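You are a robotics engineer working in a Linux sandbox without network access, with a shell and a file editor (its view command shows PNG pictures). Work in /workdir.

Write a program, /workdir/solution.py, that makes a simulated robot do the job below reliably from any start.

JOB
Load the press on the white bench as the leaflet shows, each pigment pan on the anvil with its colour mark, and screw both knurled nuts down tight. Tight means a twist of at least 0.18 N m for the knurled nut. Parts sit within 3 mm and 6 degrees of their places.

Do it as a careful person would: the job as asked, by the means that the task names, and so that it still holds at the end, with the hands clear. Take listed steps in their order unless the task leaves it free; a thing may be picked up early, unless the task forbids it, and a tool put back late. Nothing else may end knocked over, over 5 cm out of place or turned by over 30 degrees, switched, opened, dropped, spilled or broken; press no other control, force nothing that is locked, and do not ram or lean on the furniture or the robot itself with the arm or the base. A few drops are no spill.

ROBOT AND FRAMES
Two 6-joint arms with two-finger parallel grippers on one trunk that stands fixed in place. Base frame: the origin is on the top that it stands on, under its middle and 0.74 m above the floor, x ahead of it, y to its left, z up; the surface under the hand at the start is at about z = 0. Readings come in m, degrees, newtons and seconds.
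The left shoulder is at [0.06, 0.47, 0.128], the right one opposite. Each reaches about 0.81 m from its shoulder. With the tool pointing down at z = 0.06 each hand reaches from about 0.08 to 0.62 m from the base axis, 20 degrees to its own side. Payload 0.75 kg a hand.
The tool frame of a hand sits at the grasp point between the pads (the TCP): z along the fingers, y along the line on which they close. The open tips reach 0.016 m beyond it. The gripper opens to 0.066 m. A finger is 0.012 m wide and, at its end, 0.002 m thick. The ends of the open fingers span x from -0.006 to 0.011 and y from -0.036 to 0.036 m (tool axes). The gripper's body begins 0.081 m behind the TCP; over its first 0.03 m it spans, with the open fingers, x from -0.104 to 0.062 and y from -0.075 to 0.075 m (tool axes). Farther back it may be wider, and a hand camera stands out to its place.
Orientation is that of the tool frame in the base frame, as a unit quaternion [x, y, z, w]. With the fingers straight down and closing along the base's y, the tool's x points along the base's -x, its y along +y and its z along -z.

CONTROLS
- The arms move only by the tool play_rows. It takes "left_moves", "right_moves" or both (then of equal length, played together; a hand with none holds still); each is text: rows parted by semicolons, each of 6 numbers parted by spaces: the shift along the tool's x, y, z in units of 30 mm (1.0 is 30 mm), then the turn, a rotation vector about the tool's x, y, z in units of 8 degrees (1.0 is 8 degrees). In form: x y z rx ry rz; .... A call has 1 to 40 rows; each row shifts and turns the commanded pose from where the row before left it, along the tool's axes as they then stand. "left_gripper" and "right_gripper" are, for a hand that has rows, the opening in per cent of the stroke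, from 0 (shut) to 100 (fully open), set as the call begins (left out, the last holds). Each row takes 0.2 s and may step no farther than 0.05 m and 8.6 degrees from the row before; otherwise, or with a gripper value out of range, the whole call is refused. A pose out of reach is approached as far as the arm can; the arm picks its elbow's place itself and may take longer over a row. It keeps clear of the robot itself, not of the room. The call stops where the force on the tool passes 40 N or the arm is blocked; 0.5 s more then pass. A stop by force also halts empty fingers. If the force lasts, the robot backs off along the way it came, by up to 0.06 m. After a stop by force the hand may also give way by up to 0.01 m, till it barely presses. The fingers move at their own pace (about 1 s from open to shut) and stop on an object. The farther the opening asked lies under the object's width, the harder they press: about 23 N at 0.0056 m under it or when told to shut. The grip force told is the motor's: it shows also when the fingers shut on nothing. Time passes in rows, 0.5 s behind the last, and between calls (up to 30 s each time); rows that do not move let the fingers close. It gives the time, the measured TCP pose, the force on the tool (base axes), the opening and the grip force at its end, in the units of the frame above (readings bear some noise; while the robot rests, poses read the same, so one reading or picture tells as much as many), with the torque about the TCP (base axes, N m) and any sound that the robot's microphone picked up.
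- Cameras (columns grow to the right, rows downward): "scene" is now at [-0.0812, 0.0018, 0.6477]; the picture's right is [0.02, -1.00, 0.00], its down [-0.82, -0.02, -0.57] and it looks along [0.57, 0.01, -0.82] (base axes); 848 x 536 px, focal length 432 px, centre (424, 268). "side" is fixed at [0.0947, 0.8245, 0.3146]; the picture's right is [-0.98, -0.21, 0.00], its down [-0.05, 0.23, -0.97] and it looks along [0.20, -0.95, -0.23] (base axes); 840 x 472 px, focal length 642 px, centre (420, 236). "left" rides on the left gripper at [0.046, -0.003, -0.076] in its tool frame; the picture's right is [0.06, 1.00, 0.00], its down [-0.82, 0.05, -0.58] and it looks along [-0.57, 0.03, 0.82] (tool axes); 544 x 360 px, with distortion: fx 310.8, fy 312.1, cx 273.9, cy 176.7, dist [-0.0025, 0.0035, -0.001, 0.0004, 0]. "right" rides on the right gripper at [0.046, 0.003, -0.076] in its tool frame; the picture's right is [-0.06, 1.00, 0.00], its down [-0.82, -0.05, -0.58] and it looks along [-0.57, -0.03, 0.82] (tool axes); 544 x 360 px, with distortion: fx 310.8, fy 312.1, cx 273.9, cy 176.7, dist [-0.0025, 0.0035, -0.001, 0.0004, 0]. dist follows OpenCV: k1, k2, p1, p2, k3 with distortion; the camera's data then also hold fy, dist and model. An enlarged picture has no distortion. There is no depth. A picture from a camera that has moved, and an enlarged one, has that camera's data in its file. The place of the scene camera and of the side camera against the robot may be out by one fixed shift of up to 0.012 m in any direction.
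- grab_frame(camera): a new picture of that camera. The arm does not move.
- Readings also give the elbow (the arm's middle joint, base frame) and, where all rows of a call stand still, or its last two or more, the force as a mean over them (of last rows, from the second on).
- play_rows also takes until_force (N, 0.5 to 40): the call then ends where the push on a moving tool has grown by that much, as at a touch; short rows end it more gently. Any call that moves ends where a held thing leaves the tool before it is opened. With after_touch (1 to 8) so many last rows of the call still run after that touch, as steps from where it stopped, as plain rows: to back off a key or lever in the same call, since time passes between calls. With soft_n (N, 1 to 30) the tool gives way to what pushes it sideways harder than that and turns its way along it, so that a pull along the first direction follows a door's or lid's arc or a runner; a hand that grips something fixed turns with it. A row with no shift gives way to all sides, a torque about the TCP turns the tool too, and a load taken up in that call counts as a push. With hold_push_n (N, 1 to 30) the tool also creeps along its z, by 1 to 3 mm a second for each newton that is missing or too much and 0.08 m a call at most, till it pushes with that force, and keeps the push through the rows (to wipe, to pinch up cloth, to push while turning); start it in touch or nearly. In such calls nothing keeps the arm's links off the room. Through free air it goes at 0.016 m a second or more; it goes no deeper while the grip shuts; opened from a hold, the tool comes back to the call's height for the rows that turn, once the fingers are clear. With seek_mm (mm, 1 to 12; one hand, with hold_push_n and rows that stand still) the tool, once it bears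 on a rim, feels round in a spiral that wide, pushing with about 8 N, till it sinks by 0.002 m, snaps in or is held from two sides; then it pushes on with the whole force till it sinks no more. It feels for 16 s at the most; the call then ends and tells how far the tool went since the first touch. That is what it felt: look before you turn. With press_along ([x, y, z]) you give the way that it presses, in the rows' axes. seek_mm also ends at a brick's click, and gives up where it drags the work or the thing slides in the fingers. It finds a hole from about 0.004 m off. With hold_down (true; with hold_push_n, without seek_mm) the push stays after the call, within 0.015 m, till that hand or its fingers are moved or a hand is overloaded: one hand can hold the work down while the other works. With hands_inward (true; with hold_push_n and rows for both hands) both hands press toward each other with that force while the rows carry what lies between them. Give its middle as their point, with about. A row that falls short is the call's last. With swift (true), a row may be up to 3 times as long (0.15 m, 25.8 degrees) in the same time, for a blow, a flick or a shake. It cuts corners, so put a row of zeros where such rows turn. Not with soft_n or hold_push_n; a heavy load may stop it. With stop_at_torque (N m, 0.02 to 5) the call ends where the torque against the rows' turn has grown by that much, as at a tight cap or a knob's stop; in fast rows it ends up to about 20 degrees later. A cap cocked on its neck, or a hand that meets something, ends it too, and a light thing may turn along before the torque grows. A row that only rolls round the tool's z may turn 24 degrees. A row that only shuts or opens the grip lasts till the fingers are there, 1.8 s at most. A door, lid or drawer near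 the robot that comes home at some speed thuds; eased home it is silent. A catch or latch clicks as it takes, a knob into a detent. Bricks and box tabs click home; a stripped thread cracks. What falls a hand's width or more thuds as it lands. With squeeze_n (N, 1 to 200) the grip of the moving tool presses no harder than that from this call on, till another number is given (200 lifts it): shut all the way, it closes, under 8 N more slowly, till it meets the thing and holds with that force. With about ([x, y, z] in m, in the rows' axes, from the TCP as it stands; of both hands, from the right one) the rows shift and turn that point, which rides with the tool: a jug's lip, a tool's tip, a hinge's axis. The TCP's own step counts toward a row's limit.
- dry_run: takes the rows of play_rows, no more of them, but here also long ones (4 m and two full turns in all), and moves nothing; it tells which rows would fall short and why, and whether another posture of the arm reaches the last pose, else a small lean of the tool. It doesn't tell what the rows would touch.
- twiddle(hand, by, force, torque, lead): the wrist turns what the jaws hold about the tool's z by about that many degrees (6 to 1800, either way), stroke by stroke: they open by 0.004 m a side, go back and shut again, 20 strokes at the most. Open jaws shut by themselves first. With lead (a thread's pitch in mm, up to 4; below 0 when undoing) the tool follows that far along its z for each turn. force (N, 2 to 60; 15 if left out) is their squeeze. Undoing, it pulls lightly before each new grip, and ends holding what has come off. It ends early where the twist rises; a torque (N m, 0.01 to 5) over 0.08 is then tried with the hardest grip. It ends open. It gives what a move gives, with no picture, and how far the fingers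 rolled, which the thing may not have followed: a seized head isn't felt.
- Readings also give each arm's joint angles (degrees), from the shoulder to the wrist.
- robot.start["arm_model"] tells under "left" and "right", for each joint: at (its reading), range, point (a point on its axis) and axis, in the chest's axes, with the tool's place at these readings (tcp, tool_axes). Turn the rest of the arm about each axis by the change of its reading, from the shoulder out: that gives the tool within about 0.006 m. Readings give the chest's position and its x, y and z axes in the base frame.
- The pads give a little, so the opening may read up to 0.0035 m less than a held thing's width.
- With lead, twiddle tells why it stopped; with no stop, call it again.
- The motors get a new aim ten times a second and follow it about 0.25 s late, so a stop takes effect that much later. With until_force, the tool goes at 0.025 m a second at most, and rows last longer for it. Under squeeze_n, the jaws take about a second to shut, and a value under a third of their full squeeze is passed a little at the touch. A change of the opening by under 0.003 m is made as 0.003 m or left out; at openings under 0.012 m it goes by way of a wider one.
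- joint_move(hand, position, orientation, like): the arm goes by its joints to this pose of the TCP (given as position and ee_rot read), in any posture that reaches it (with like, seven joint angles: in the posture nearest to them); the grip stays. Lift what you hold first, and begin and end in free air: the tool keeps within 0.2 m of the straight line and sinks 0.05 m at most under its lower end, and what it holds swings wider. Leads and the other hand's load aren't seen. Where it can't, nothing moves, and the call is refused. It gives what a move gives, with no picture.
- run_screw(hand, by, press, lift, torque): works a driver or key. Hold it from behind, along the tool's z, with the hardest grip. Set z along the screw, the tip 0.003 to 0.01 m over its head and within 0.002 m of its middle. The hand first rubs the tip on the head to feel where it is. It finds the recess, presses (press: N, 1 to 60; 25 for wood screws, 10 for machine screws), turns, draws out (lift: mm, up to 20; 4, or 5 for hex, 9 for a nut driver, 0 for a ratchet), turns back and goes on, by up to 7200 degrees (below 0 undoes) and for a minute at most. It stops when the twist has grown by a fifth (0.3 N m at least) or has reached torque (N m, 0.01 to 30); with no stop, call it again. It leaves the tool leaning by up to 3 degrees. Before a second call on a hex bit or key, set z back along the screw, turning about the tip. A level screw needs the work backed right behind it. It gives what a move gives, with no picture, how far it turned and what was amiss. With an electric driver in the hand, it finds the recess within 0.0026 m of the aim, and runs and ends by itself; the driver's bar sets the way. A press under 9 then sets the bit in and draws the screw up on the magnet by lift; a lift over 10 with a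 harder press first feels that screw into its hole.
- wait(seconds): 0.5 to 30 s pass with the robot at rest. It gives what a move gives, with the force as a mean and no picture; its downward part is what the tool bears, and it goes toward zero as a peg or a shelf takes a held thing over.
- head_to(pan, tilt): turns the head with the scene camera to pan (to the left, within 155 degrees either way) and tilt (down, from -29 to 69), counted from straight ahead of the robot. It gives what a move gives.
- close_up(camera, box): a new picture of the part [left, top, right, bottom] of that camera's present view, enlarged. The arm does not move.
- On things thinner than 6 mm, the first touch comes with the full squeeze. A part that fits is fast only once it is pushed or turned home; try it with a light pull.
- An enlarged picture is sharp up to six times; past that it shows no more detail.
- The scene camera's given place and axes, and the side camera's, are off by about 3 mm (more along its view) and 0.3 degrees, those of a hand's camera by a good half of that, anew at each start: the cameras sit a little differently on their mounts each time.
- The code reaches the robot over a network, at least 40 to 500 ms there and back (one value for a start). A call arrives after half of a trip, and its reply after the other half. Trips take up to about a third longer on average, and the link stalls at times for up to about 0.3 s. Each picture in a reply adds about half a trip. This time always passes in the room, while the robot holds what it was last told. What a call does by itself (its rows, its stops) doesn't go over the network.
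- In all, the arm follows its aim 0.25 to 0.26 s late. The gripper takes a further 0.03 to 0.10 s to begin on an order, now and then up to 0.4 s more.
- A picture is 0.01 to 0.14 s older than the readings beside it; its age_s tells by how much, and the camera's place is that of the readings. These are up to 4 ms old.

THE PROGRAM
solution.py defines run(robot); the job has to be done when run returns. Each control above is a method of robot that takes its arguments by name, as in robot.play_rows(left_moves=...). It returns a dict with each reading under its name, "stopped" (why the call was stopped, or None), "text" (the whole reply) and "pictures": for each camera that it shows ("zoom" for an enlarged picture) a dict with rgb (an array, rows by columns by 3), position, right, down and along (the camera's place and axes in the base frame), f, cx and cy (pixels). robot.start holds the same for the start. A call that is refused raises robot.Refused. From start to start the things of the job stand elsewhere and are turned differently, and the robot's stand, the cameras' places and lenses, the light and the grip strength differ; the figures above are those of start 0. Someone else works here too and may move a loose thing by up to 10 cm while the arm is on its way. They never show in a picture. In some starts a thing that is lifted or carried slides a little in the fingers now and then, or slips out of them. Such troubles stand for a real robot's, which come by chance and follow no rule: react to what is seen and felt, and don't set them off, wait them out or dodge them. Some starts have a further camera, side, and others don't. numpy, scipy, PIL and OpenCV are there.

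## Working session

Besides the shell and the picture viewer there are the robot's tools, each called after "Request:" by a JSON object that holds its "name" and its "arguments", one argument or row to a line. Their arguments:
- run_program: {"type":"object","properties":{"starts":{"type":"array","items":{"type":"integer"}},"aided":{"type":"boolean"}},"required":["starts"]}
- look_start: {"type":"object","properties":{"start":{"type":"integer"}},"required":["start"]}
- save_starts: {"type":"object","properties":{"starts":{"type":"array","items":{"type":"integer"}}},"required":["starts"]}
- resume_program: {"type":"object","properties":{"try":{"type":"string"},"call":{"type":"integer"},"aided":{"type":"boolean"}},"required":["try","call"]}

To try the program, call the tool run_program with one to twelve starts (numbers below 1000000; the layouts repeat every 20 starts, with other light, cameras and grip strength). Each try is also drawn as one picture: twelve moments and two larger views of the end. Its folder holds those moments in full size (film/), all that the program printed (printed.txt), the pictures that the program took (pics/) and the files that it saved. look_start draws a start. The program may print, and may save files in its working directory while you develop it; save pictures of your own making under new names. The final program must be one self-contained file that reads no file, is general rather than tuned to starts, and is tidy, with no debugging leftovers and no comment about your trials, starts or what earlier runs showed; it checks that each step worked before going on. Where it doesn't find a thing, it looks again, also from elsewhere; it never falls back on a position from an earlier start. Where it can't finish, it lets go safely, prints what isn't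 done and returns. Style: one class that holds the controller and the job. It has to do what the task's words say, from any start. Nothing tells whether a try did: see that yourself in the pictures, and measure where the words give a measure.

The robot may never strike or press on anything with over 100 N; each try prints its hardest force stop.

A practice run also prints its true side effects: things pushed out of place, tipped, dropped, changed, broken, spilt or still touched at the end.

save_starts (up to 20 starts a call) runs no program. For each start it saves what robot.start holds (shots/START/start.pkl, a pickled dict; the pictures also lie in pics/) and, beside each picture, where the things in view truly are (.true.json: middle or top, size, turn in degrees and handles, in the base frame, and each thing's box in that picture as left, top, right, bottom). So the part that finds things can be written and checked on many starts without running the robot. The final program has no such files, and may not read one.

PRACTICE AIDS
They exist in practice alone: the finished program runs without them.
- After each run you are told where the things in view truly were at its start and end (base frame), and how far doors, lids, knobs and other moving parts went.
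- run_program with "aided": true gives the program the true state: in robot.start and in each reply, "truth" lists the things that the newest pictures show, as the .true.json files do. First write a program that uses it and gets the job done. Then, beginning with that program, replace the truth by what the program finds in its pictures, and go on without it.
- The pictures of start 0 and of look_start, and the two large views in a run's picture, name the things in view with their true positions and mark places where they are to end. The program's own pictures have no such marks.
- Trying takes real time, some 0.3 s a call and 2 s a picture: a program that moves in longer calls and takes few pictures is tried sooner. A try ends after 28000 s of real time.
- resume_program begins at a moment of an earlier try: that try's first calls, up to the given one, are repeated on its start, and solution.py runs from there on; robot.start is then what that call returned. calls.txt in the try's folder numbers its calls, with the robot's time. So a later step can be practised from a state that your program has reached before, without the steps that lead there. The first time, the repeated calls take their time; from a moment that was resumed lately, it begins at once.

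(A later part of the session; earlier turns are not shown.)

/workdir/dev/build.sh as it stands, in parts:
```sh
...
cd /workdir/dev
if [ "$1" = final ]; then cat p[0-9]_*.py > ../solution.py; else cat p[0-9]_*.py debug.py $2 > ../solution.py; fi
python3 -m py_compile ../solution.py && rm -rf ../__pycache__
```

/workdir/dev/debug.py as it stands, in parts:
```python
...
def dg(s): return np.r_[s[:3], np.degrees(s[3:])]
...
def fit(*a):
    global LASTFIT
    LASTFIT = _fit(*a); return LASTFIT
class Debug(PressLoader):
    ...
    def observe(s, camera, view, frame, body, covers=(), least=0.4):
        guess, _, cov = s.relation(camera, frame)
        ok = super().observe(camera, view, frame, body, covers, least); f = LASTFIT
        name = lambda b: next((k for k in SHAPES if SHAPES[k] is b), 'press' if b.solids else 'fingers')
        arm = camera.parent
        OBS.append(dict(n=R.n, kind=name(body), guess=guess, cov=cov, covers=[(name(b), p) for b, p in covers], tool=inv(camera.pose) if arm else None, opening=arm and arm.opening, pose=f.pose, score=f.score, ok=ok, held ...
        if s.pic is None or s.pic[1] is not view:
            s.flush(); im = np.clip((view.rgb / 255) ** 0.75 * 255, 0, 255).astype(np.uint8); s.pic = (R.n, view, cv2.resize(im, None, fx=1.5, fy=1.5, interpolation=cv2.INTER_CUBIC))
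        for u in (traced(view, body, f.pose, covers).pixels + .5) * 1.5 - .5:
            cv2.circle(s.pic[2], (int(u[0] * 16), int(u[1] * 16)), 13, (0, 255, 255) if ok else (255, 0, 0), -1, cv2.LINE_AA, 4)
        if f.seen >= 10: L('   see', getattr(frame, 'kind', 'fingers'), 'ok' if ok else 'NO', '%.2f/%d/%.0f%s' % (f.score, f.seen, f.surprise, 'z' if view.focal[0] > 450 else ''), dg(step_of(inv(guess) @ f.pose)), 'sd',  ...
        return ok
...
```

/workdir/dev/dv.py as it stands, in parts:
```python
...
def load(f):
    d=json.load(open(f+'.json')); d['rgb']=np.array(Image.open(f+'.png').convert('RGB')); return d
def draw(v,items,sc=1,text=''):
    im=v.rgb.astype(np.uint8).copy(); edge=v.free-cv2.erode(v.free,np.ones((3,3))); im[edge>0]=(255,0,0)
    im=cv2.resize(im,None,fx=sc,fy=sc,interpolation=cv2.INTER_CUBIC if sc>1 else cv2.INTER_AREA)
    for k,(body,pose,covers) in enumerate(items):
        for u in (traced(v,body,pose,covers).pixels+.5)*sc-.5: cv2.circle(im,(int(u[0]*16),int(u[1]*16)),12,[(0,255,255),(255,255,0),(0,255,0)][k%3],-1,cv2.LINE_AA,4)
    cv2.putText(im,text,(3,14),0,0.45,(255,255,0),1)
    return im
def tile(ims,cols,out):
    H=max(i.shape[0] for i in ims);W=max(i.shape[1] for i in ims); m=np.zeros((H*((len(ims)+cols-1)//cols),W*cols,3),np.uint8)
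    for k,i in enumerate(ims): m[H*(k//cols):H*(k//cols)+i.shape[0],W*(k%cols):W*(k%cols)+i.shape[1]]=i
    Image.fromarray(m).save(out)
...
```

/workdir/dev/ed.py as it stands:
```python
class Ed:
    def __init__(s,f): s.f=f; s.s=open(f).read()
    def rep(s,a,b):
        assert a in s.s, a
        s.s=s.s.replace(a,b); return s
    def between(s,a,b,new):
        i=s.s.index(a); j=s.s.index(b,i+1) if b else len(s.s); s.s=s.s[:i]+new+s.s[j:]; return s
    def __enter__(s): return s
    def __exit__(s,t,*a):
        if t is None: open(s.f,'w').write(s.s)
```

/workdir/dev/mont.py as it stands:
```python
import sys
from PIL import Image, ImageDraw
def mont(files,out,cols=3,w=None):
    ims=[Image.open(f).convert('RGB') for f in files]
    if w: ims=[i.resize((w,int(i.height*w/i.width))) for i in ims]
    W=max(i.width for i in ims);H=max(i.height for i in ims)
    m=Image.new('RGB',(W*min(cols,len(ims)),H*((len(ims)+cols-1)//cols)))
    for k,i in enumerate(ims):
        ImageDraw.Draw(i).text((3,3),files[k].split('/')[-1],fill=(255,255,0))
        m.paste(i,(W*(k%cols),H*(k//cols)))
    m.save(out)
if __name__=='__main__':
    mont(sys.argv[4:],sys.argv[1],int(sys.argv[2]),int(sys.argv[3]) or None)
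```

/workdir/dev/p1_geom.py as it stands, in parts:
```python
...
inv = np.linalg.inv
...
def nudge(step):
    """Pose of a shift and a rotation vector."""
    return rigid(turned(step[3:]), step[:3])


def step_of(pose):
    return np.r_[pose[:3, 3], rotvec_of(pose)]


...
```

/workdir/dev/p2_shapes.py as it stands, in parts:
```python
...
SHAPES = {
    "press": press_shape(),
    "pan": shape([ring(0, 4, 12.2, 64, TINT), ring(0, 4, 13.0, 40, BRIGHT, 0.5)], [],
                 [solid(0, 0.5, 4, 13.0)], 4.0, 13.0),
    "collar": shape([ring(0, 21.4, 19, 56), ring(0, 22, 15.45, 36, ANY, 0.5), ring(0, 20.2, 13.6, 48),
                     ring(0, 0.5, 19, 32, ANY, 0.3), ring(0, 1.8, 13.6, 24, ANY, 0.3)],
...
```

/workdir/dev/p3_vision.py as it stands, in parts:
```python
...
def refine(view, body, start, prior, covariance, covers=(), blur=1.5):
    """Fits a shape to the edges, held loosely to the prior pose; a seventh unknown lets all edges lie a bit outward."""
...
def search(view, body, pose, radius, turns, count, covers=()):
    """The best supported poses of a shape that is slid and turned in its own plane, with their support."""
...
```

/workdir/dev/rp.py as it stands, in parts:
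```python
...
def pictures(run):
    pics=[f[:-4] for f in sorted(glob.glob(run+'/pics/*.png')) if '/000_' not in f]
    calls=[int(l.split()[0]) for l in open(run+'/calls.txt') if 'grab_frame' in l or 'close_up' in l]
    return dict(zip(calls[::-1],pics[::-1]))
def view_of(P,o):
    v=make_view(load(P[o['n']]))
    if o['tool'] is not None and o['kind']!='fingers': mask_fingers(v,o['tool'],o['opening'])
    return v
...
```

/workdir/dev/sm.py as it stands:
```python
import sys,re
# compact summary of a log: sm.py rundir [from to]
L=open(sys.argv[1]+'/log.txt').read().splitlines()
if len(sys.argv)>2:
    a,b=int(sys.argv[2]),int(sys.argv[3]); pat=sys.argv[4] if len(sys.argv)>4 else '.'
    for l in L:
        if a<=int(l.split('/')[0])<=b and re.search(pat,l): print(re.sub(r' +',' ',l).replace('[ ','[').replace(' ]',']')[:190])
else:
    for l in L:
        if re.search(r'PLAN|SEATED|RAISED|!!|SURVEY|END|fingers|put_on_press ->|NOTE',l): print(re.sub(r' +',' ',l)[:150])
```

```bash
cd /workdir; python3 dev/sm.py runs/017_start5 412 600 'see press|see bar|SEATED|lower ->|PLAN|RAISED|!!|held' | cut -c1-150 | head -50;  grep NOTE runs/017_start5/log.txt | sed 's/  */ /g' | cut -c1-330
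```

```text
412/0 PLAN bar 0.0 right cost 0.3 lean 0 rest None 0.0s
414/799 see bar ok 0.89/100/0 [2.7 -1. 1.2 0.1 0. 0.1] sd [5.8 5.9 5.1 1.6 1.6 1.8]
416/804 see bar ok 0.88/100/1 [0. -0.1 -0.4 0.3 -0. -0.1] sd [1.2 0.9 1. 0.5 0.4 0.3]
429/836 see bar ok 0.85/90/3 [-1.2 -0.2 -0.3 0.2 -0.5 -0.1] sd [0.8 0.6 0.8 1. 1.4 1.5]
429/836 held [0.1 -0.2 -0.9 -0.1 -0.5 0.1]
430/836 see press ok 0.58/76/0 [-0.9 -2.3 1.5 -0.6 0.5 -0.2] sd [6.3 6.3 5.1 1.6 1.6 1.6]
432/839 see press ok 0.57/75/31 [0.7 -2.2 -1.5 -1.6 -0.4 -0.2] sd [0.6 0.6 1.1 0.3 0.4 0.2]
434/844 see press ok 0.79/46/10 [0.1 1.4 1.3 1.3 -0.4 0.3] sd [1.3 1.3 1.3 0.4 0.4 0.3]
437/850 see bar ok 0.85/90/4 [-0.1 -0. 1. 0. 0.7 0.1] sd [0.7 0.1 0.6 0.4 1. 0.1]
437/850 held [-0.1 -0.2 -1.8 -0.1 0.2 0.]
452/876 lower -> 2.8
455/880 see press ok 0.73/118/5 [-0.2 0.4 -0.9 0.7 -0.2 0.2] sd [0.9 0.8 1. 0.3 0.3 0.3]
455/880 see bar ok 0.88/76/2 [1.2 0.1 -1.6 0.3 0.3 0.2] sd [1.5 1.5 1.6 3. 3. 1.]
455/880 SEATED bar True [1.1 0.1 -1.3] tilt 0.4
455/880 PLAN nut -86.0 right cost 0.1 lean 0 rest None 0.0s
466/907 held [0.2 -0.3 -1.5 0.1 0.6 0.1]
467/907 see press ok 0.74/117/6 [-4.4 -4.9 7.3 -1.5 2. 0.3] sd [6.6 7.3 5.7 1.6 1.6 2.1]
471/916 held [0. -0.3 -1.3 0. 0.6 0.1]
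472/916 see press NO 0.65/113/66 [1.5 2.3 -8.1 -0.2 -2. -0.5] sd [0.8 0.7 1.2 0.3 0.4 0.2]
472/916 see press ok 0.65/113/34 [1.5 2.3 -8.2 -0.2 -2.1 -0.5] sd [6. 6. 2.3 0.3 0.4 3.]
484/943 lower -> -0.2
484/943 NOTE nut at [-85.1 0.2 85.8 0.1 -0.1 89.9] held [3.7 -0.3 20. 0.1 -179.4 -0.1]
486/985 !! twiddle the arm has no room for the strokes {'fingers rolled': 153.0, 'strokes': 5}
487/985 see press ok 0.59/73/3 [2.2 -0.7 6.7 -1.1 -2. 0.2] sd [5.7 6.1 5.5 1.5 1.5 1.5]
489/1013 !! twiddle the arm has no room for the strokes {'fingers rolled': 3.0, 'strokes': 3}
490/1013 see press ok 0.55/67/1 [-0.3 0.2 0.3 -0. -0. -0.1] sd [0.4 0.3 0.7 0.3 0.3 0.2]
492/1040 !! twiddle the arm has no room for the strokes {'fingers rolled': 3.0, 'strokes': 3}
493/1040 see press ok 0.54/60/5 [-0.1 -0.3 0.6 -0.5 0.2 -0.1] sd [0.3 0.3 0.6 0.2 0.2 0.1]
495/1068 !! twiddle the arm has no room for the strokes {'fingers rolled': 3.0, 'strokes': 3}
496/1068 see press ok 0.62/77/4 [-0.7 1.1 0.4 0.4 0.1 -0.] sd [0.6 0.6 0.7 0.2 0.2 0.2]
498/1104 !! twiddle the arm has no room for the strokes {'fingers rolled': 3.0, 'strokes': 3}
499/1104 see press NO 0.59/57/55 [0.7 2.7 4.6 1.4 0.2 -0.1] sd [0.6 0.7 0.7 0.2 0.2 0.2]
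499/1104 see press ok 0.57/58/18 [1.7 1.7 8.6 -0. 0.5 -0.2] sd [6. 6. 2.1 0.2 0.2 3.]
484/943 NOTE nut at [-85.1 0.2 85.8 0.1 -0.1 89.9] held [ 3.7 -0.3 20. 0.1 -179.4 -0.1]
486/985 NOTE time_s: 984.9 | left_position: [0.264, 0.3829, 0.2417] | left_ee_rot: [0.186, 0.982, -0.03, 0.0] | left_force: [0.4, -0.3, 0.8] | left_ft_torque: [0.01, -0.02, 0.03] | left_grip_width: 0.0357 | left_gripper_force: 0.2 | left_joint angles: [20.1, -26.3, 0.0, 112.9, 3.4, 93.0, -1.3] | left_elbow: [-0.0151, 0.4969, 0.4
486/985 NOTE hand [-85.1 -2.9 105.2 -0.7 0.4 -79.9] cmd [ 1.2 6.7 -5.4 6.6 -0.4 169.3] [ 1.9 13.4 3.7] [-0.42, -0.19, 0.09]
488/985 NOTE nut [-85.4 -1.5 79.2 0.6 1.2 0. ] press [215.5 4.1 -5.8 0. 0. -17.8]
489/1013 NOTE time_s: 1012.9 | left_position: [0.264, 0.3829, 0.2417] | left_ee_rot: [0.186, 0.982, -0.03, 0.0] | left_force: [0.3, -0.1, 0.7] | left_ft_torque: [0.02, 0.0, 0.0] | left_grip_width: 0.0357 | left_gripper_force: 0.1 | left_joint angles: [20.1, -26.3, 0.0, 112.9, 3.4, 93.0, -1.3] | left_elbow: [-0.0151, 0.4969, 0.42
489/1013 NOTE hand [-83.7 -4.9 100.7 -2. 3.2 -80.7] cmd [ 1.3 8.5 -4.1 7.8 -0.6 169.8] [0.2 6.6 1.8] [-0.38, -0.18, 0.07]
491/1013 NOTE nut [-85.3 -1.7 79. 0.5 1.2 0. ] press [215.5 4.1 -5.8 0. 0. -17.8]
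492/1040 NOTE time_s: 1039.5 | left_position: [0.264, 0.3829, 0.2417] | left_ee_rot: [0.186, 0.982, -0.03, 0.0] | left_force: [0.0, -0.7, -0.2] | left_ft_torque: [0.03, 0.01, 0.02] | left_grip_width: 0.0357 | left_gripper_force: 0.0 | left_joint angles: [20.1, -26.3, 0.0, 112.9, 3.4, 93.0, -1.3] | left_elbow: [-0.0151, 0.4969, 0
492/1040 NOTE hand [-82.9 -7.1 99.4 -2.9 3.5 -80.9] cmd [ 1.3 10.7 -2.9 9.1 -0.3 170.1] [-2.6 -9.2 0.1] [0.27, -0.27, 0.04]
494/1040 NOTE nut [-85.3 -1.8 78.4 0.7 1.2 0. ] press [215.5 4.1 -5.8 0. 0. -17.8]
495/1068 NOTE time_s: 1068.2 | left_position: [0.264, 0.3829, 0.2417] | left_ee_rot: [0.186, 0.982, -0.03, 0.0] | left_force: [0.1, 0.6, -0.9] | left_ft_torque: [-0.02, 0.02, 0.01] | left_grip_width: 0.0357 | left_gripper_force: 0.1 | left_joint angles: [20.1, -26.3, 0.0, 112.9, 3.4, 93.0, -1.3] | left_elbow: [-0.0151, 0.4969, 0
495/1068 NOTE hand [-82.1 -8.1 97. -2.9 4.1 -71.4] cmd [ 0.6 11.8 -1. 9.7 -0.6 160.6] [ 1.5 5.2 -0.3] [0.32, -0.29, 0.02]
497/1068 NOTE nut [-85.2 -1.8 79.1 0.9 1.4 0. ] press [215.5 4.1 -5.8 0. 0. -17.8]
498/1104 NOTE time_s: 1103.7 | left_position: [0.264, 0.3829, 0.2417] | left_ee_rot: [0.186, 0.982, -0.03, 0.0] | left_force: [0.1, 0.1, -0.4] | left_ft_torque: [0.0, 0.01, 0.01] | left_grip_width: 0.0357 | left_gripper_force: 0.1 | left_joint angles: [20.1, -26.3, 0.0, 112.9, 3.4, 93.0, -1.3] | left_elbow: [-0.0151, 0.4969, 0.4
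498/1104 NOTE hand [-82.7 -9.2 94. -4.1 4.9 -82. ] cmd [ 1.7 11.9 2. 11.7 -1.2 171.1] [-3.3 -6.7 -1.4] [0.28, -0.12, 0.0]
500/1104 NOTE nut [-85.8 -2.2 72.3 1.2 1.3 0. ] press [216.1 5. 2.1 0. 0. -17.6]
```

```bash
cd /workdir/runs/017_start5; python3 ../../dev/sm.py . 416 429 ' ap ' | cut -c1-140;  python3 ../../dev/sm.py . 472 484 ' ap | mv ' | cut -c1-140; python3 ../../dev/mont.py /tmp/m.png 3 640 o0430.jpg o0432.jpg o0434.jpg o0467.jpg o0472.jpg o0487.jpg
```

```text
417/806 ap z30.8 miss [-0.8 -1.5 -2.2 -0.1 -0.2 -0.3] bias [0. 0. 0. 0. 0. 0.] F [0. 1.3 4.8] w35.0 post [81. 62. 63.]
418/809 ap z30.8 miss [1.4 0.6 0.1 0.2 -0.2 0.2] bias [-0.7 -1.3 -1.9 -0.1 -0.2 -0.3] F [-0.1 0.1 3.6] w35.0 post [82. 62. 62.]
419/811 ap z30.8 miss [-1. -0.1 -0.6 -0.3 -0. -0.1] bias [0.5 -0.8 -1.8 0.1 -0.3 -0.1] F [0.7 0.7 4.5] w35.0 post [81. 62. 63.]
420/814 ap z30.8 miss [1.1 -0. 0.6 0.1 -0.4 -0.1] bias [-0.1 -0.8 -2.2 -0.1 -0.3 -0.2] F [-2. -0.7 4.3] w35.0 post [81. 62. 63.]
421/816 ap z30.8 miss [-1.1 -0.1 -1.1 -0.1 0.2 0.1] bias [0.5 -0.9 -1.8 -0. -0.6 -0.2] F [-0.7 0.7 4.] w35.0 post [81. 62. 63.]
422/819 ap z30.8 miss [0.6 -0.9 -0.6 0. 0.3 0.1] bias [-0.1 -0.9 -2.5 -0.1 -0.5 -0.2] F [1.2 1.3 4.5] w35.0 post [82. 62. 62.]
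423/821 ap z30.8 miss [0.6 0.9 1.8 0.4 -0.5 -0.1] bias [0.3 -1.4 -2.8 -0.1 -0.3 -0.1] F [-4. -2.7 2.3] w35.0 post [81. 62. 63.]
424/824 ap z30.8 miss [-0.7 0. -0.9 -0. 0.4 -0.1] bias [0.6 -1. -1.7 0.1 -0.6 -0.2] F [-0.3 0.3 4.] w35.0 post [81. 61. 62.]
425/826 ap z30.8 miss [-0.7 0.2 -0.1 -0.3 0.3 0.1] bias [0.2 -1. -2.2 0.1 -0.3 -0.3] F [-0.4 0.9 2.9] w35.0 post [82. 61. 63.]
473/920 ap z108.7 miss [-0. -0.6 0.2 -0. 0.1 -0.] bias [-0.3 1.1 -0.6 0.9 0.6 -0.2] F [0. 0.5 3.] w27.9 post [54. 83. -6.]
474/923 ap z108.7 miss [0. -0.6 0.6 -0.2 -0.1 -0.] bias [-0.3 0.6 -0.4 0.9 0.6 -0.3] F [-0.4 0.7 5.3] w27.9 post [54. 82. -6.]
475/925 ap z108.7 miss [-0.4 1.8 -0.9 -0.1 0. -0.] bias [-0.3 0.1 0.1 0.7 0.6 -0.3] F [0.8 1.6 4.2] w27.9 post [55. 82. -6.]
476/928 ap z108.7 miss [0.2 0.4 1.2 0.3 -0.1 -0.] bias [-0.5 1.2 -0.4 0.6 0.6 -0.3] F [0. -2.1 4.1] w27.9 post [54. 83. -6.]
477/930 ap z108.7 miss [0.9 -0.5 -1.3 0.1 -0.1 -0.] bias [-0.4 1.4 0.4 0.7 0.5 -0.4] F [-0.7 1. 4.2] w27.9 post [54. 83. -6.]
478/933 ap z108.7 miss [-0.1 0.6 0.1 -0.1 -0.1 0.1] bias [0.1 1. -0.4 0.8 0.4 -0.4] F [-1. 1.7 3.9] w27.9 post [54. 83. -6.]
479/935 ap z108.7 miss [0.1 0.6 0.7 0.1 0. -0.1] bias [0.1 1.4 -0.3 0.8 0.4 -0.3] F [-1. -2.5 3.4] w27.9 post [54. 83. -6.]
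480/938 ap z108.7 miss [-0.2 -0.1 -0.2 0.1 0. -0.1] bias [0.1 1.8 0.1 0.8 0.4 -0.4] F [-0.1 0.1 3.4] w27.9 post [54. 83. -6.]
481/939 mv 2 z106.3 miss [-0.4 -0.2 0.4 0.1 0. -0.1] bias [0. 1.7 0.1 0.9 0.4 -0.4] F [-1. -3.3 3.4] w27.9 post [54. 82. -6.]
482/940 mv 2 z103.8 miss [-0.7 -0.1 -1.2 0. -0. 0.1] bias [-0.1 1.6 0.1 0.9 0.4 -0.5] F [1.9 8.1 11.4] w27.9 post [55. 82. -6.]
483/942 mv 2 z101.3 miss [-0.8 -0.1 -2.9 -0.1 0. 0.1] bias [-0.4 1.6 0.1 0.9 0.4 -0.4] F [2. 6.9 11.6] w27.9 post [55. 82. -6.]
484/943 mv 2 z98.8 miss [-0.9 0.1 -1.1 -0.1 0. 0.1] bias [-0.7 1.5 0.1 0.9 0.4 -0.4] F [1.2 0.7 5.2] w27.9 post [56. 81. -6.]
```

View /tmp/m.png

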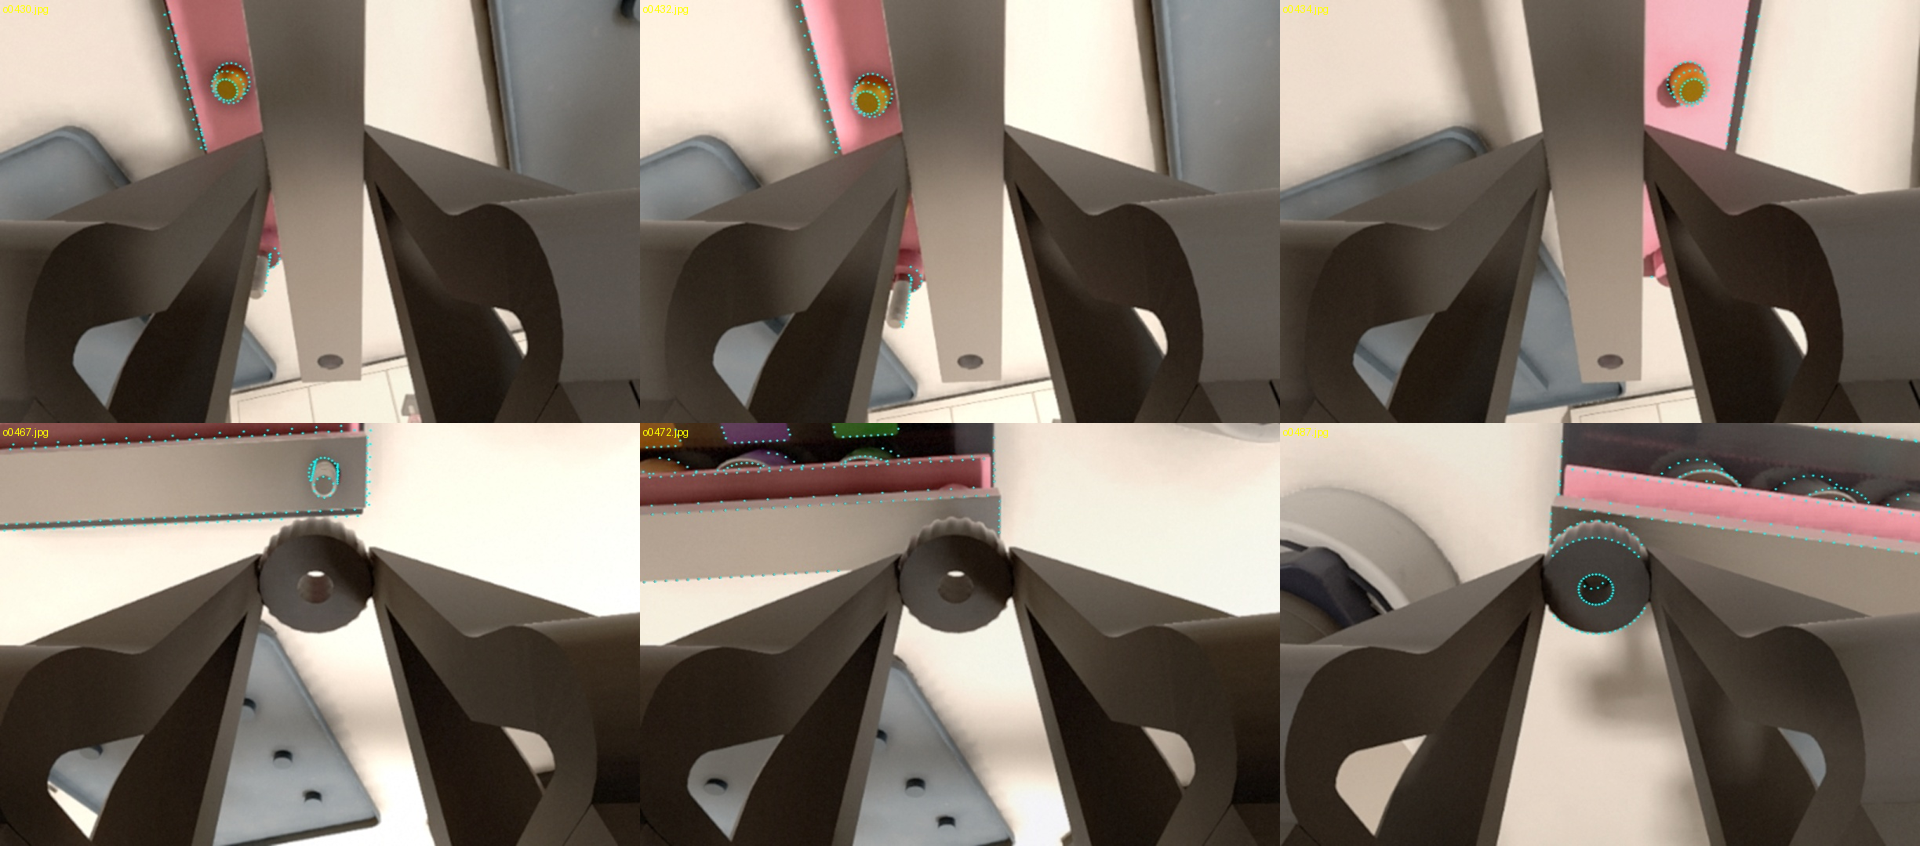

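```bash
cd /workdir/dev; cat rp.py dv.py; ls ../runs/017_start5/*.pkl; ls ../runs/017_start5/pics | tail -8; python3 sm.py ../runs/017_start5 412 600 'err' | cut -c1-100
```

```text
# replay observations: rp.py RUN kind [from to [draw]]
from dv import *
def pictures(run):
    pics=[f[:-4] for f in sorted(glob.glob(run+'/pics/*.png')) if '/000_' not in f]
    calls=[int(l.split()[0]) for l in open(run+'/calls.txt') if 'grab_frame' in l or 'close_up' in l]
    return dict(zip(calls[::-1],pics[::-1]))
def view_of(P,o):
    v=make_view(load(P[o['n']]))
    if o['tool'] is not None and o['kind']!='fingers': mask_fingers(v,o['tool'],o['opening'])
    return v
if __name__=='__main__':
    run,kind=sys.argv[1:3]; a,b=(int(sys.argv[3]),int(sys.argv[4])) if len(sys.argv)>3 else (0,9999)
    P=pictures(run); ims=[]
    for o in pickle.load(open(run+'/obs.pkl','rb')):
        if o['kind']==kind and a<=o['n']<=b and o['tool'] is not None and o['score']>0.2:
            v=view_of(P,o); cov=[(SHAPES[k],p) for k,p in o['covers']]
            f=fit(v,SHAPES[kind],o['guess'],o['cov'],cov)
            print(o['n'],'z' if v.focal[0]>450 else 'w','held' if o['held'] else '','%.2f->%.2f/%d/%.0f'%(o['score'],f.score,f.seen,f.surprise),dg(step_of(inv(o['guess'])@f.pose)).round(1),'old',dg(step_of(inv(o['guess'])@o['pose'])).round(1))
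            ims.append(draw(v,[(SHAPES[kind],f.pose,cov)],1.1,str(o['n'])))
    if len(sys.argv)>5: tile(ims[-6:],3,'/tmp/m.png')
import os,json,pickle,glob,sys,time
D=os.path.dirname(os.path.abspath(__file__))
exec(''.join(open(f).read() for f in sorted(glob.glob(D+'/p[0-9]_*.py'))))
from PIL import Image
np.set_printoptions(precision=2, suppress=True, linewidth=200)
def load(f):
    d=json.load(open(f+'.json')); d['rgb']=np.array(Image.open(f+'.png').convert('RGB')); return d
def draw(v,items,sc=1,text=''):
    im=v.rgb.astype(np.uint8).copy(); edge=v.free-cv2.erode(v.free,np.ones((3,3))); im[edge>0]=(255,0,0)
    im=cv2.resize(im,None,fx=sc,fy=sc,interpolation=cv2.INTER_CUBIC if sc>1 else cv2.INTER_AREA)
    for k,(body,pose,covers) in enumerate(items):
        for u in (traced(v,body,pose,covers).pixels+.5)*sc-.5: cv2.circle(im,(int(u[0]*16),int(u[1]*16)),12,[(0,255,255),(255,255,0),(0,255,0)][k%3],-1,cv2.LINE_AA,4)
    cv2.putText(im,text,(3,14),0,0.45,(255,255,0),1)
    return im
def tile(ims,cols,out):
    H=max(i.shape[0] for i in ims);W=max(i.shape[1] for i in ims); m=np.zeros((H*((len(ims)+cols-1)//cols),W*cols,3),np.uint8)
    for k,i in enumerate(ims): m[H*(k//cols):H*(k//cols)+i.shape[0],W*(k%cols):W*(k%cols)+i.shape[1]]=i
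    Image.fromarray(m).save(out)
def dg(s): return np.r_[s[:3],np.degrees(s[3:])]
../runs/017_start5/obs.pkl
../runs/017_start5/state0412.pkl
../runs/017_start5/state0455.pkl
553_right.json
553_right.png
554_zoom.json
554_zoom.png
556_right.json
556_right.png
557_zoom.json
557_zoom.png
414/799 err [-5.1 0.4 -0.3 -0.8 -0.8 -2.]
430/836 err [-5.5 1.4 -1. -0.4 -1.7 -1.7]
432/839 err [-5.5 1.5 0.5 0.7 -1.6 -1.7]
434/844 err [-5. 1.7 -0.2 -0.1 -1.1 -1.9]
455/880 err [-4.5 2. 0.8 -0.5 -0.9 -2.]
457/886 err [-4.5 1.1 -0.8 -0.2 -0.5 -2.]
467/907 err [-4.6 4. -8.9 -0.2 -2.8 -2.4]
472/916 err [-3.1 2.9 -5.6 0.3 -1.6 -2.3]
487/985 err [-2.3 2.2 -8.9 1.7 -0.1 -2.6]
490/1013 err [-2.2 2.1 -8.9 1.7 -0. -2.6]
493/1040 err [-2.4 2. -9.3 1.9 -0.2 -2.5]
496/1068 err [-2.3 1.6 -9.4 1.7 -0.2 -2.6]
499/1104 err [-2.8 1.3 -10. 1.5 0.1 -2.5]
```

```bash
cd /workdir/dev; python3 - <<'EOF'
from ed import Ed
with Ed('debug.py') as e:
    e.rep("OBS.append(dict(n=R.n,", "OBS.append(dict(n=R.n, body=body,")
with Ed('rp.py') as e:
    e.rep("f=fit(v,SHAPES[kind],", "body=o['body'] if kind=='press' else SHAPES[kind]; f=fit(v,body,")
    e.rep("[(SHAPES[kind],f.pose,cov)]","[(body,f.pose,cov)]")
EOF
cat > /tmp/t1.py <<'EOF'
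import sys; sys.path.insert(0,'/workdir/dev')
from rp import *
run='/workdir/runs/017_start5'; P=pictures(run); O=pickle.load(open(run+'/obs.pkl','rb'))
S=pickle.load(open(run+'/state0455.pkl','rb')); full=S['shapes']['press']; print(len(full.edges),len(full.solids))
ims=[]
for o in O:
    if o['kind']=='press' and o['n']==467:
        v=view_of(P,o); cov=[(SHAPES[k],p) for k,p in o['covers']]; g=o['guess']; C=o['cov']
        rng=np.random.default_rng(0); res=[]
        t=time.time()
        for k in range(30):
            st=g@nudge(rng.normal(size=6)*np.r_[2,2,2,0,0,0]*(k>0))
            f=refine(v,full,st,g,C,cov,1.5); res.append(f)
        print(time.time()-t)
        f0=res[0]; print('prior start %.2f %d'%(f0.score,f0.seen),dg(step_of(inv(g)@f0.pose)))
        res.sort(key=lambda f:-f.score)
        for f in res[::3]: print('%.2f %d'%(f.score,f.seen),dg(step_of(inv(g)@f.pose)))
        ims+=[draw(v,[(full,g,cov)],2.4)[:330,:1100],draw(v,[(full,res[0].pose,cov)],2.4)[:330,:1100],draw(v,[(full,f0.pose,cov)],2.4)[:330,:1100]]
tile(ims,1,'/tmp/m.png')
EOF
python3 /tmp/t1.py
```

```text
2168 24
1.458658218383789
prior start 0.74 117 [-4.35 -4.91  7.33 -1.49  1.93  0.32]
0.74 117 [-4.38 -4.93  7.5  -1.48  1.95  0.32]
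0.74 117 [-4.38 -4.91  7.39 -1.49  1.96  0.32]
0.74 117 [-4.38 -4.9   7.29 -1.49  1.96  0.32]
0.74 117 [-4.37 -4.9   7.29 -1.49  1.95  0.32]
0.73 124 [-3.2  -5.21  8.43 -1.53  1.14  0.1 ]
0.72 128 [-3.73 -2.01 -3.17 -1.48  1.67  0.21]
0.72 124 [-3.22 -5.2   8.42 -1.52  1.15  0.11]
0.72 128 [-3.76 -2.03 -3.   -1.46  1.7   0.22]
0.50 157 [ -4.96   1.14 -12.86  -3.46   2.47   0.67]
0.39 161 [  2.78   1.37 -13.23  -3.41   2.74   0.73]
```

View /tmp/m.png

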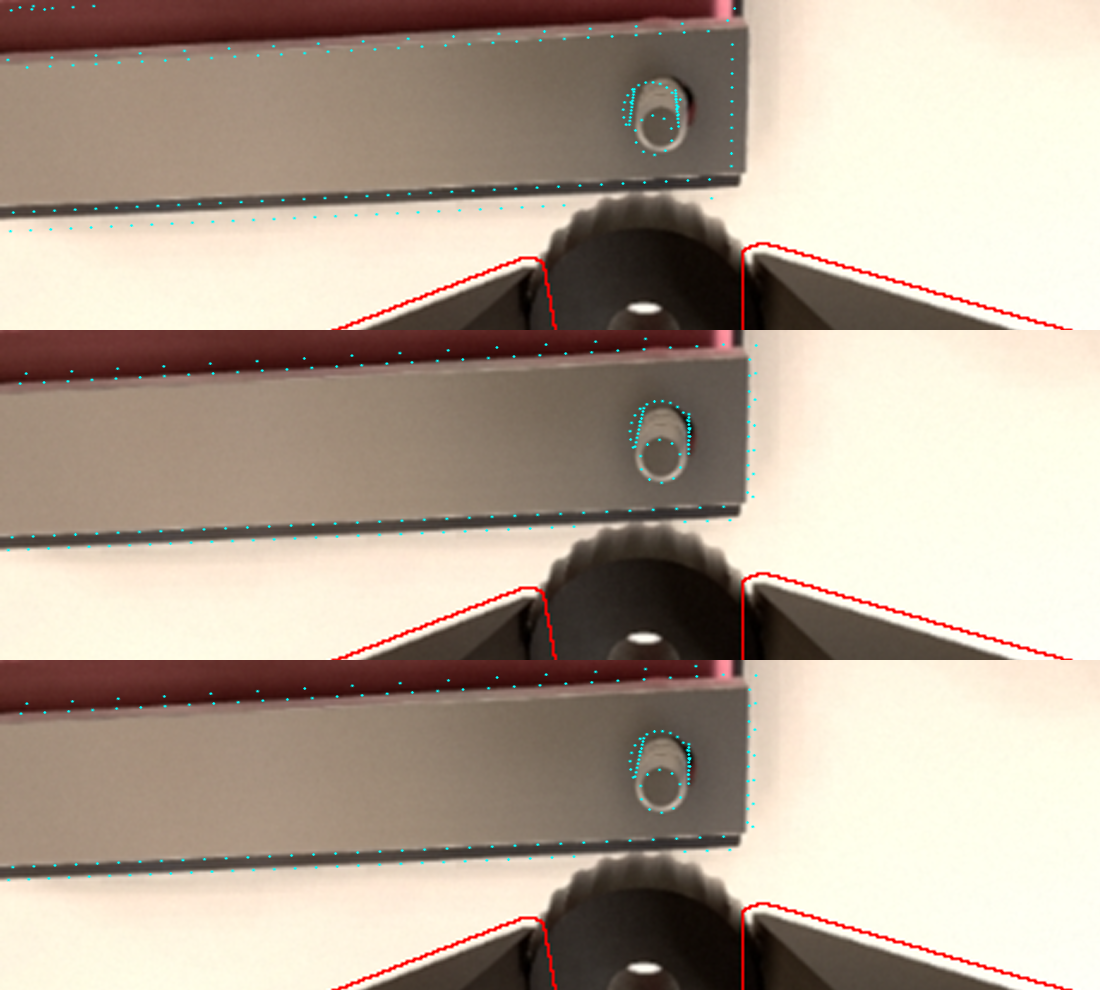

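```bash
cd /workdir; python3 - <<'EOF'
import glob,re,numpy as np
np.set_printoptions(precision=1,suppress=True)
for f in sorted(glob.glob('runs/*/log.txt')):
    E={}; arm=None
    for l in open(f):
        m=re.search(r'PLAN \S+ \S+ (\w+)',l)
        if m: arm=m[1]
        m=re.search(r' err \[(.*)\]',l)
        if m and arm: E.setdefault(arm,[]).append(np.array(m[1].split(),float))
    for a,e in E.items():
        e=np.array(e)
        if len(e)>5: print(f[5:16],a,len(e),'mean',e.mean(0),'sd',e.std(0),'maxstep',np.abs(np.diff(e,axis=0)).max(0))
EOF
python3 - <<'EOF'
import pickle
s=pickle.load(open('/workdir/shots/5/start.pkl','rb')); print(s['arm_model']['right']['range'])
EOF
```

```text
[[-175.0, 175.0], [-104.0, 70.0], [0.0, 0.0], [2.0, 178.0], [-175.0, 175.0], [-105.0, 126.0], [-175.0, 175.0]]Traceback (most recent call last):
  File "<stdin>", line 9, in <module>
ValueError: could not convert string to float: '1.1]'
```

```bash
cd /workdir; cat > dev/errs.py <<'EOF'
import glob,re,sys,numpy as np
np.set_printoptions(precision=1,suppress=True,linewidth=200)
for f in sorted(sum([glob.glob('/workdir/runs/'+p+'*/log.txt') for p in sys.argv[1:]],[])):
    E={}; arm=None
    for l in open(f):
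        m=re.search(r'PLAN \S+ \S+ (\w+)',l)
        if m: arm=m[1]
        m=re.search(r' err \[([^\]]*)\]',l)
        if m and arm: E.setdefault(arm,[]).append(np.array(m[1].split(),float))
    for a,e in E.items():
        e=np.array(e)
        if len(e)>5: print(f.split('/')[3],a,len(e),'mean',e.mean(0),'sd',e.std(0),'maxstep',np.abs(np.diff(e,axis=0)).max(0))
EOF
python3 dev/errs.py 0
```

```text
009_start5 left 14 mean [-3.9  5.8  7.4  2.6 -0.3  0.8] sd [1.4 1.8 0.7 0.2 0.6 0.2] maxstep [4.  3.2 2.4 0.5 1.6 0.6]
009_start5 right 6 mean [-2.7  1.8  0.5  0.  -0.9 -1.7] sd [1.  1.1 0.4 0.4 0.2 0.1] maxstep [3.1 3.3 1.2 1.  0.4 0.4]
010_start5 left 36 mean [-0.5  6.1 -0.   2.6 -0.4 -0. ] sd [1.6 1.  0.8 0.4 0.6 0.3] maxstep [5.2 3.4 3.1 1.5 1.9 0.9]
011_start5 left 78 mean [-0.   6.2 -0.1  2.7 -0.7 -0. ] sd [1.2 0.7 0.8 0.2 0.4 0.2] maxstep [5.5 2.7 3.4 0.5 1.7 0.9]
011_start5 right 6 mean [-4.1  3.3  0.8  0.3 -1.7 -1.2] sd [2.2 2.4 0.9 0.3 0.7 1.2] maxstep [4.3 4.9 2.9 0.6 0.8 2.4]
012_start5 left 28 mean [-1.8  6.7  0.7  2.7 -0.4 -0. ] sd [1.4 1.1 1.  0.3 0.8 0.5] maxstep [4.1 3.8 4.8 1.  1.9 1.2]
013_start5 left 36 mean [-1.8  6.4  0.4  2.7 -0.5  0. ] sd [1.2 1.  1.2 0.9 1.1 0.3] maxstep [5.4 4.7 4.4 4.4 5.7 1.2]
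014_start5 left 30 mean [-1.2  7.4  0.3  1.9 -0.6  0. ] sd [1.6 1.6 0.7 0.9 0.6 0.2] maxstep [6.2 7.7 2.9 3.4 1.9 0.6]
014_start5 right 10 mean [-4.2  2.7  0.7 -0.6 -1.1 -1.9] sd [0.5 1.2 0.9 0.7 0.3 0.1] maxstep [1.9 3.9 3.3 1.8 0.5 0.4]
016_start5 right 21 mean [-4.7  2.7  0.4 -0.9 -1.1 -2. ] sd [0.9 1.3 0.6 0.6 0.3 0.2] maxstep [3.5 4.8 2.3 2.1 1.  0.7]
017_start5 right 13 mean [-3.8  1.9 -4.8  0.6 -0.9 -2.2] sd [1.3 0.8 4.4 1.  0.8 0.3] maxstep [1.5 2.9 8.1 1.4 2.3 0.4]
```

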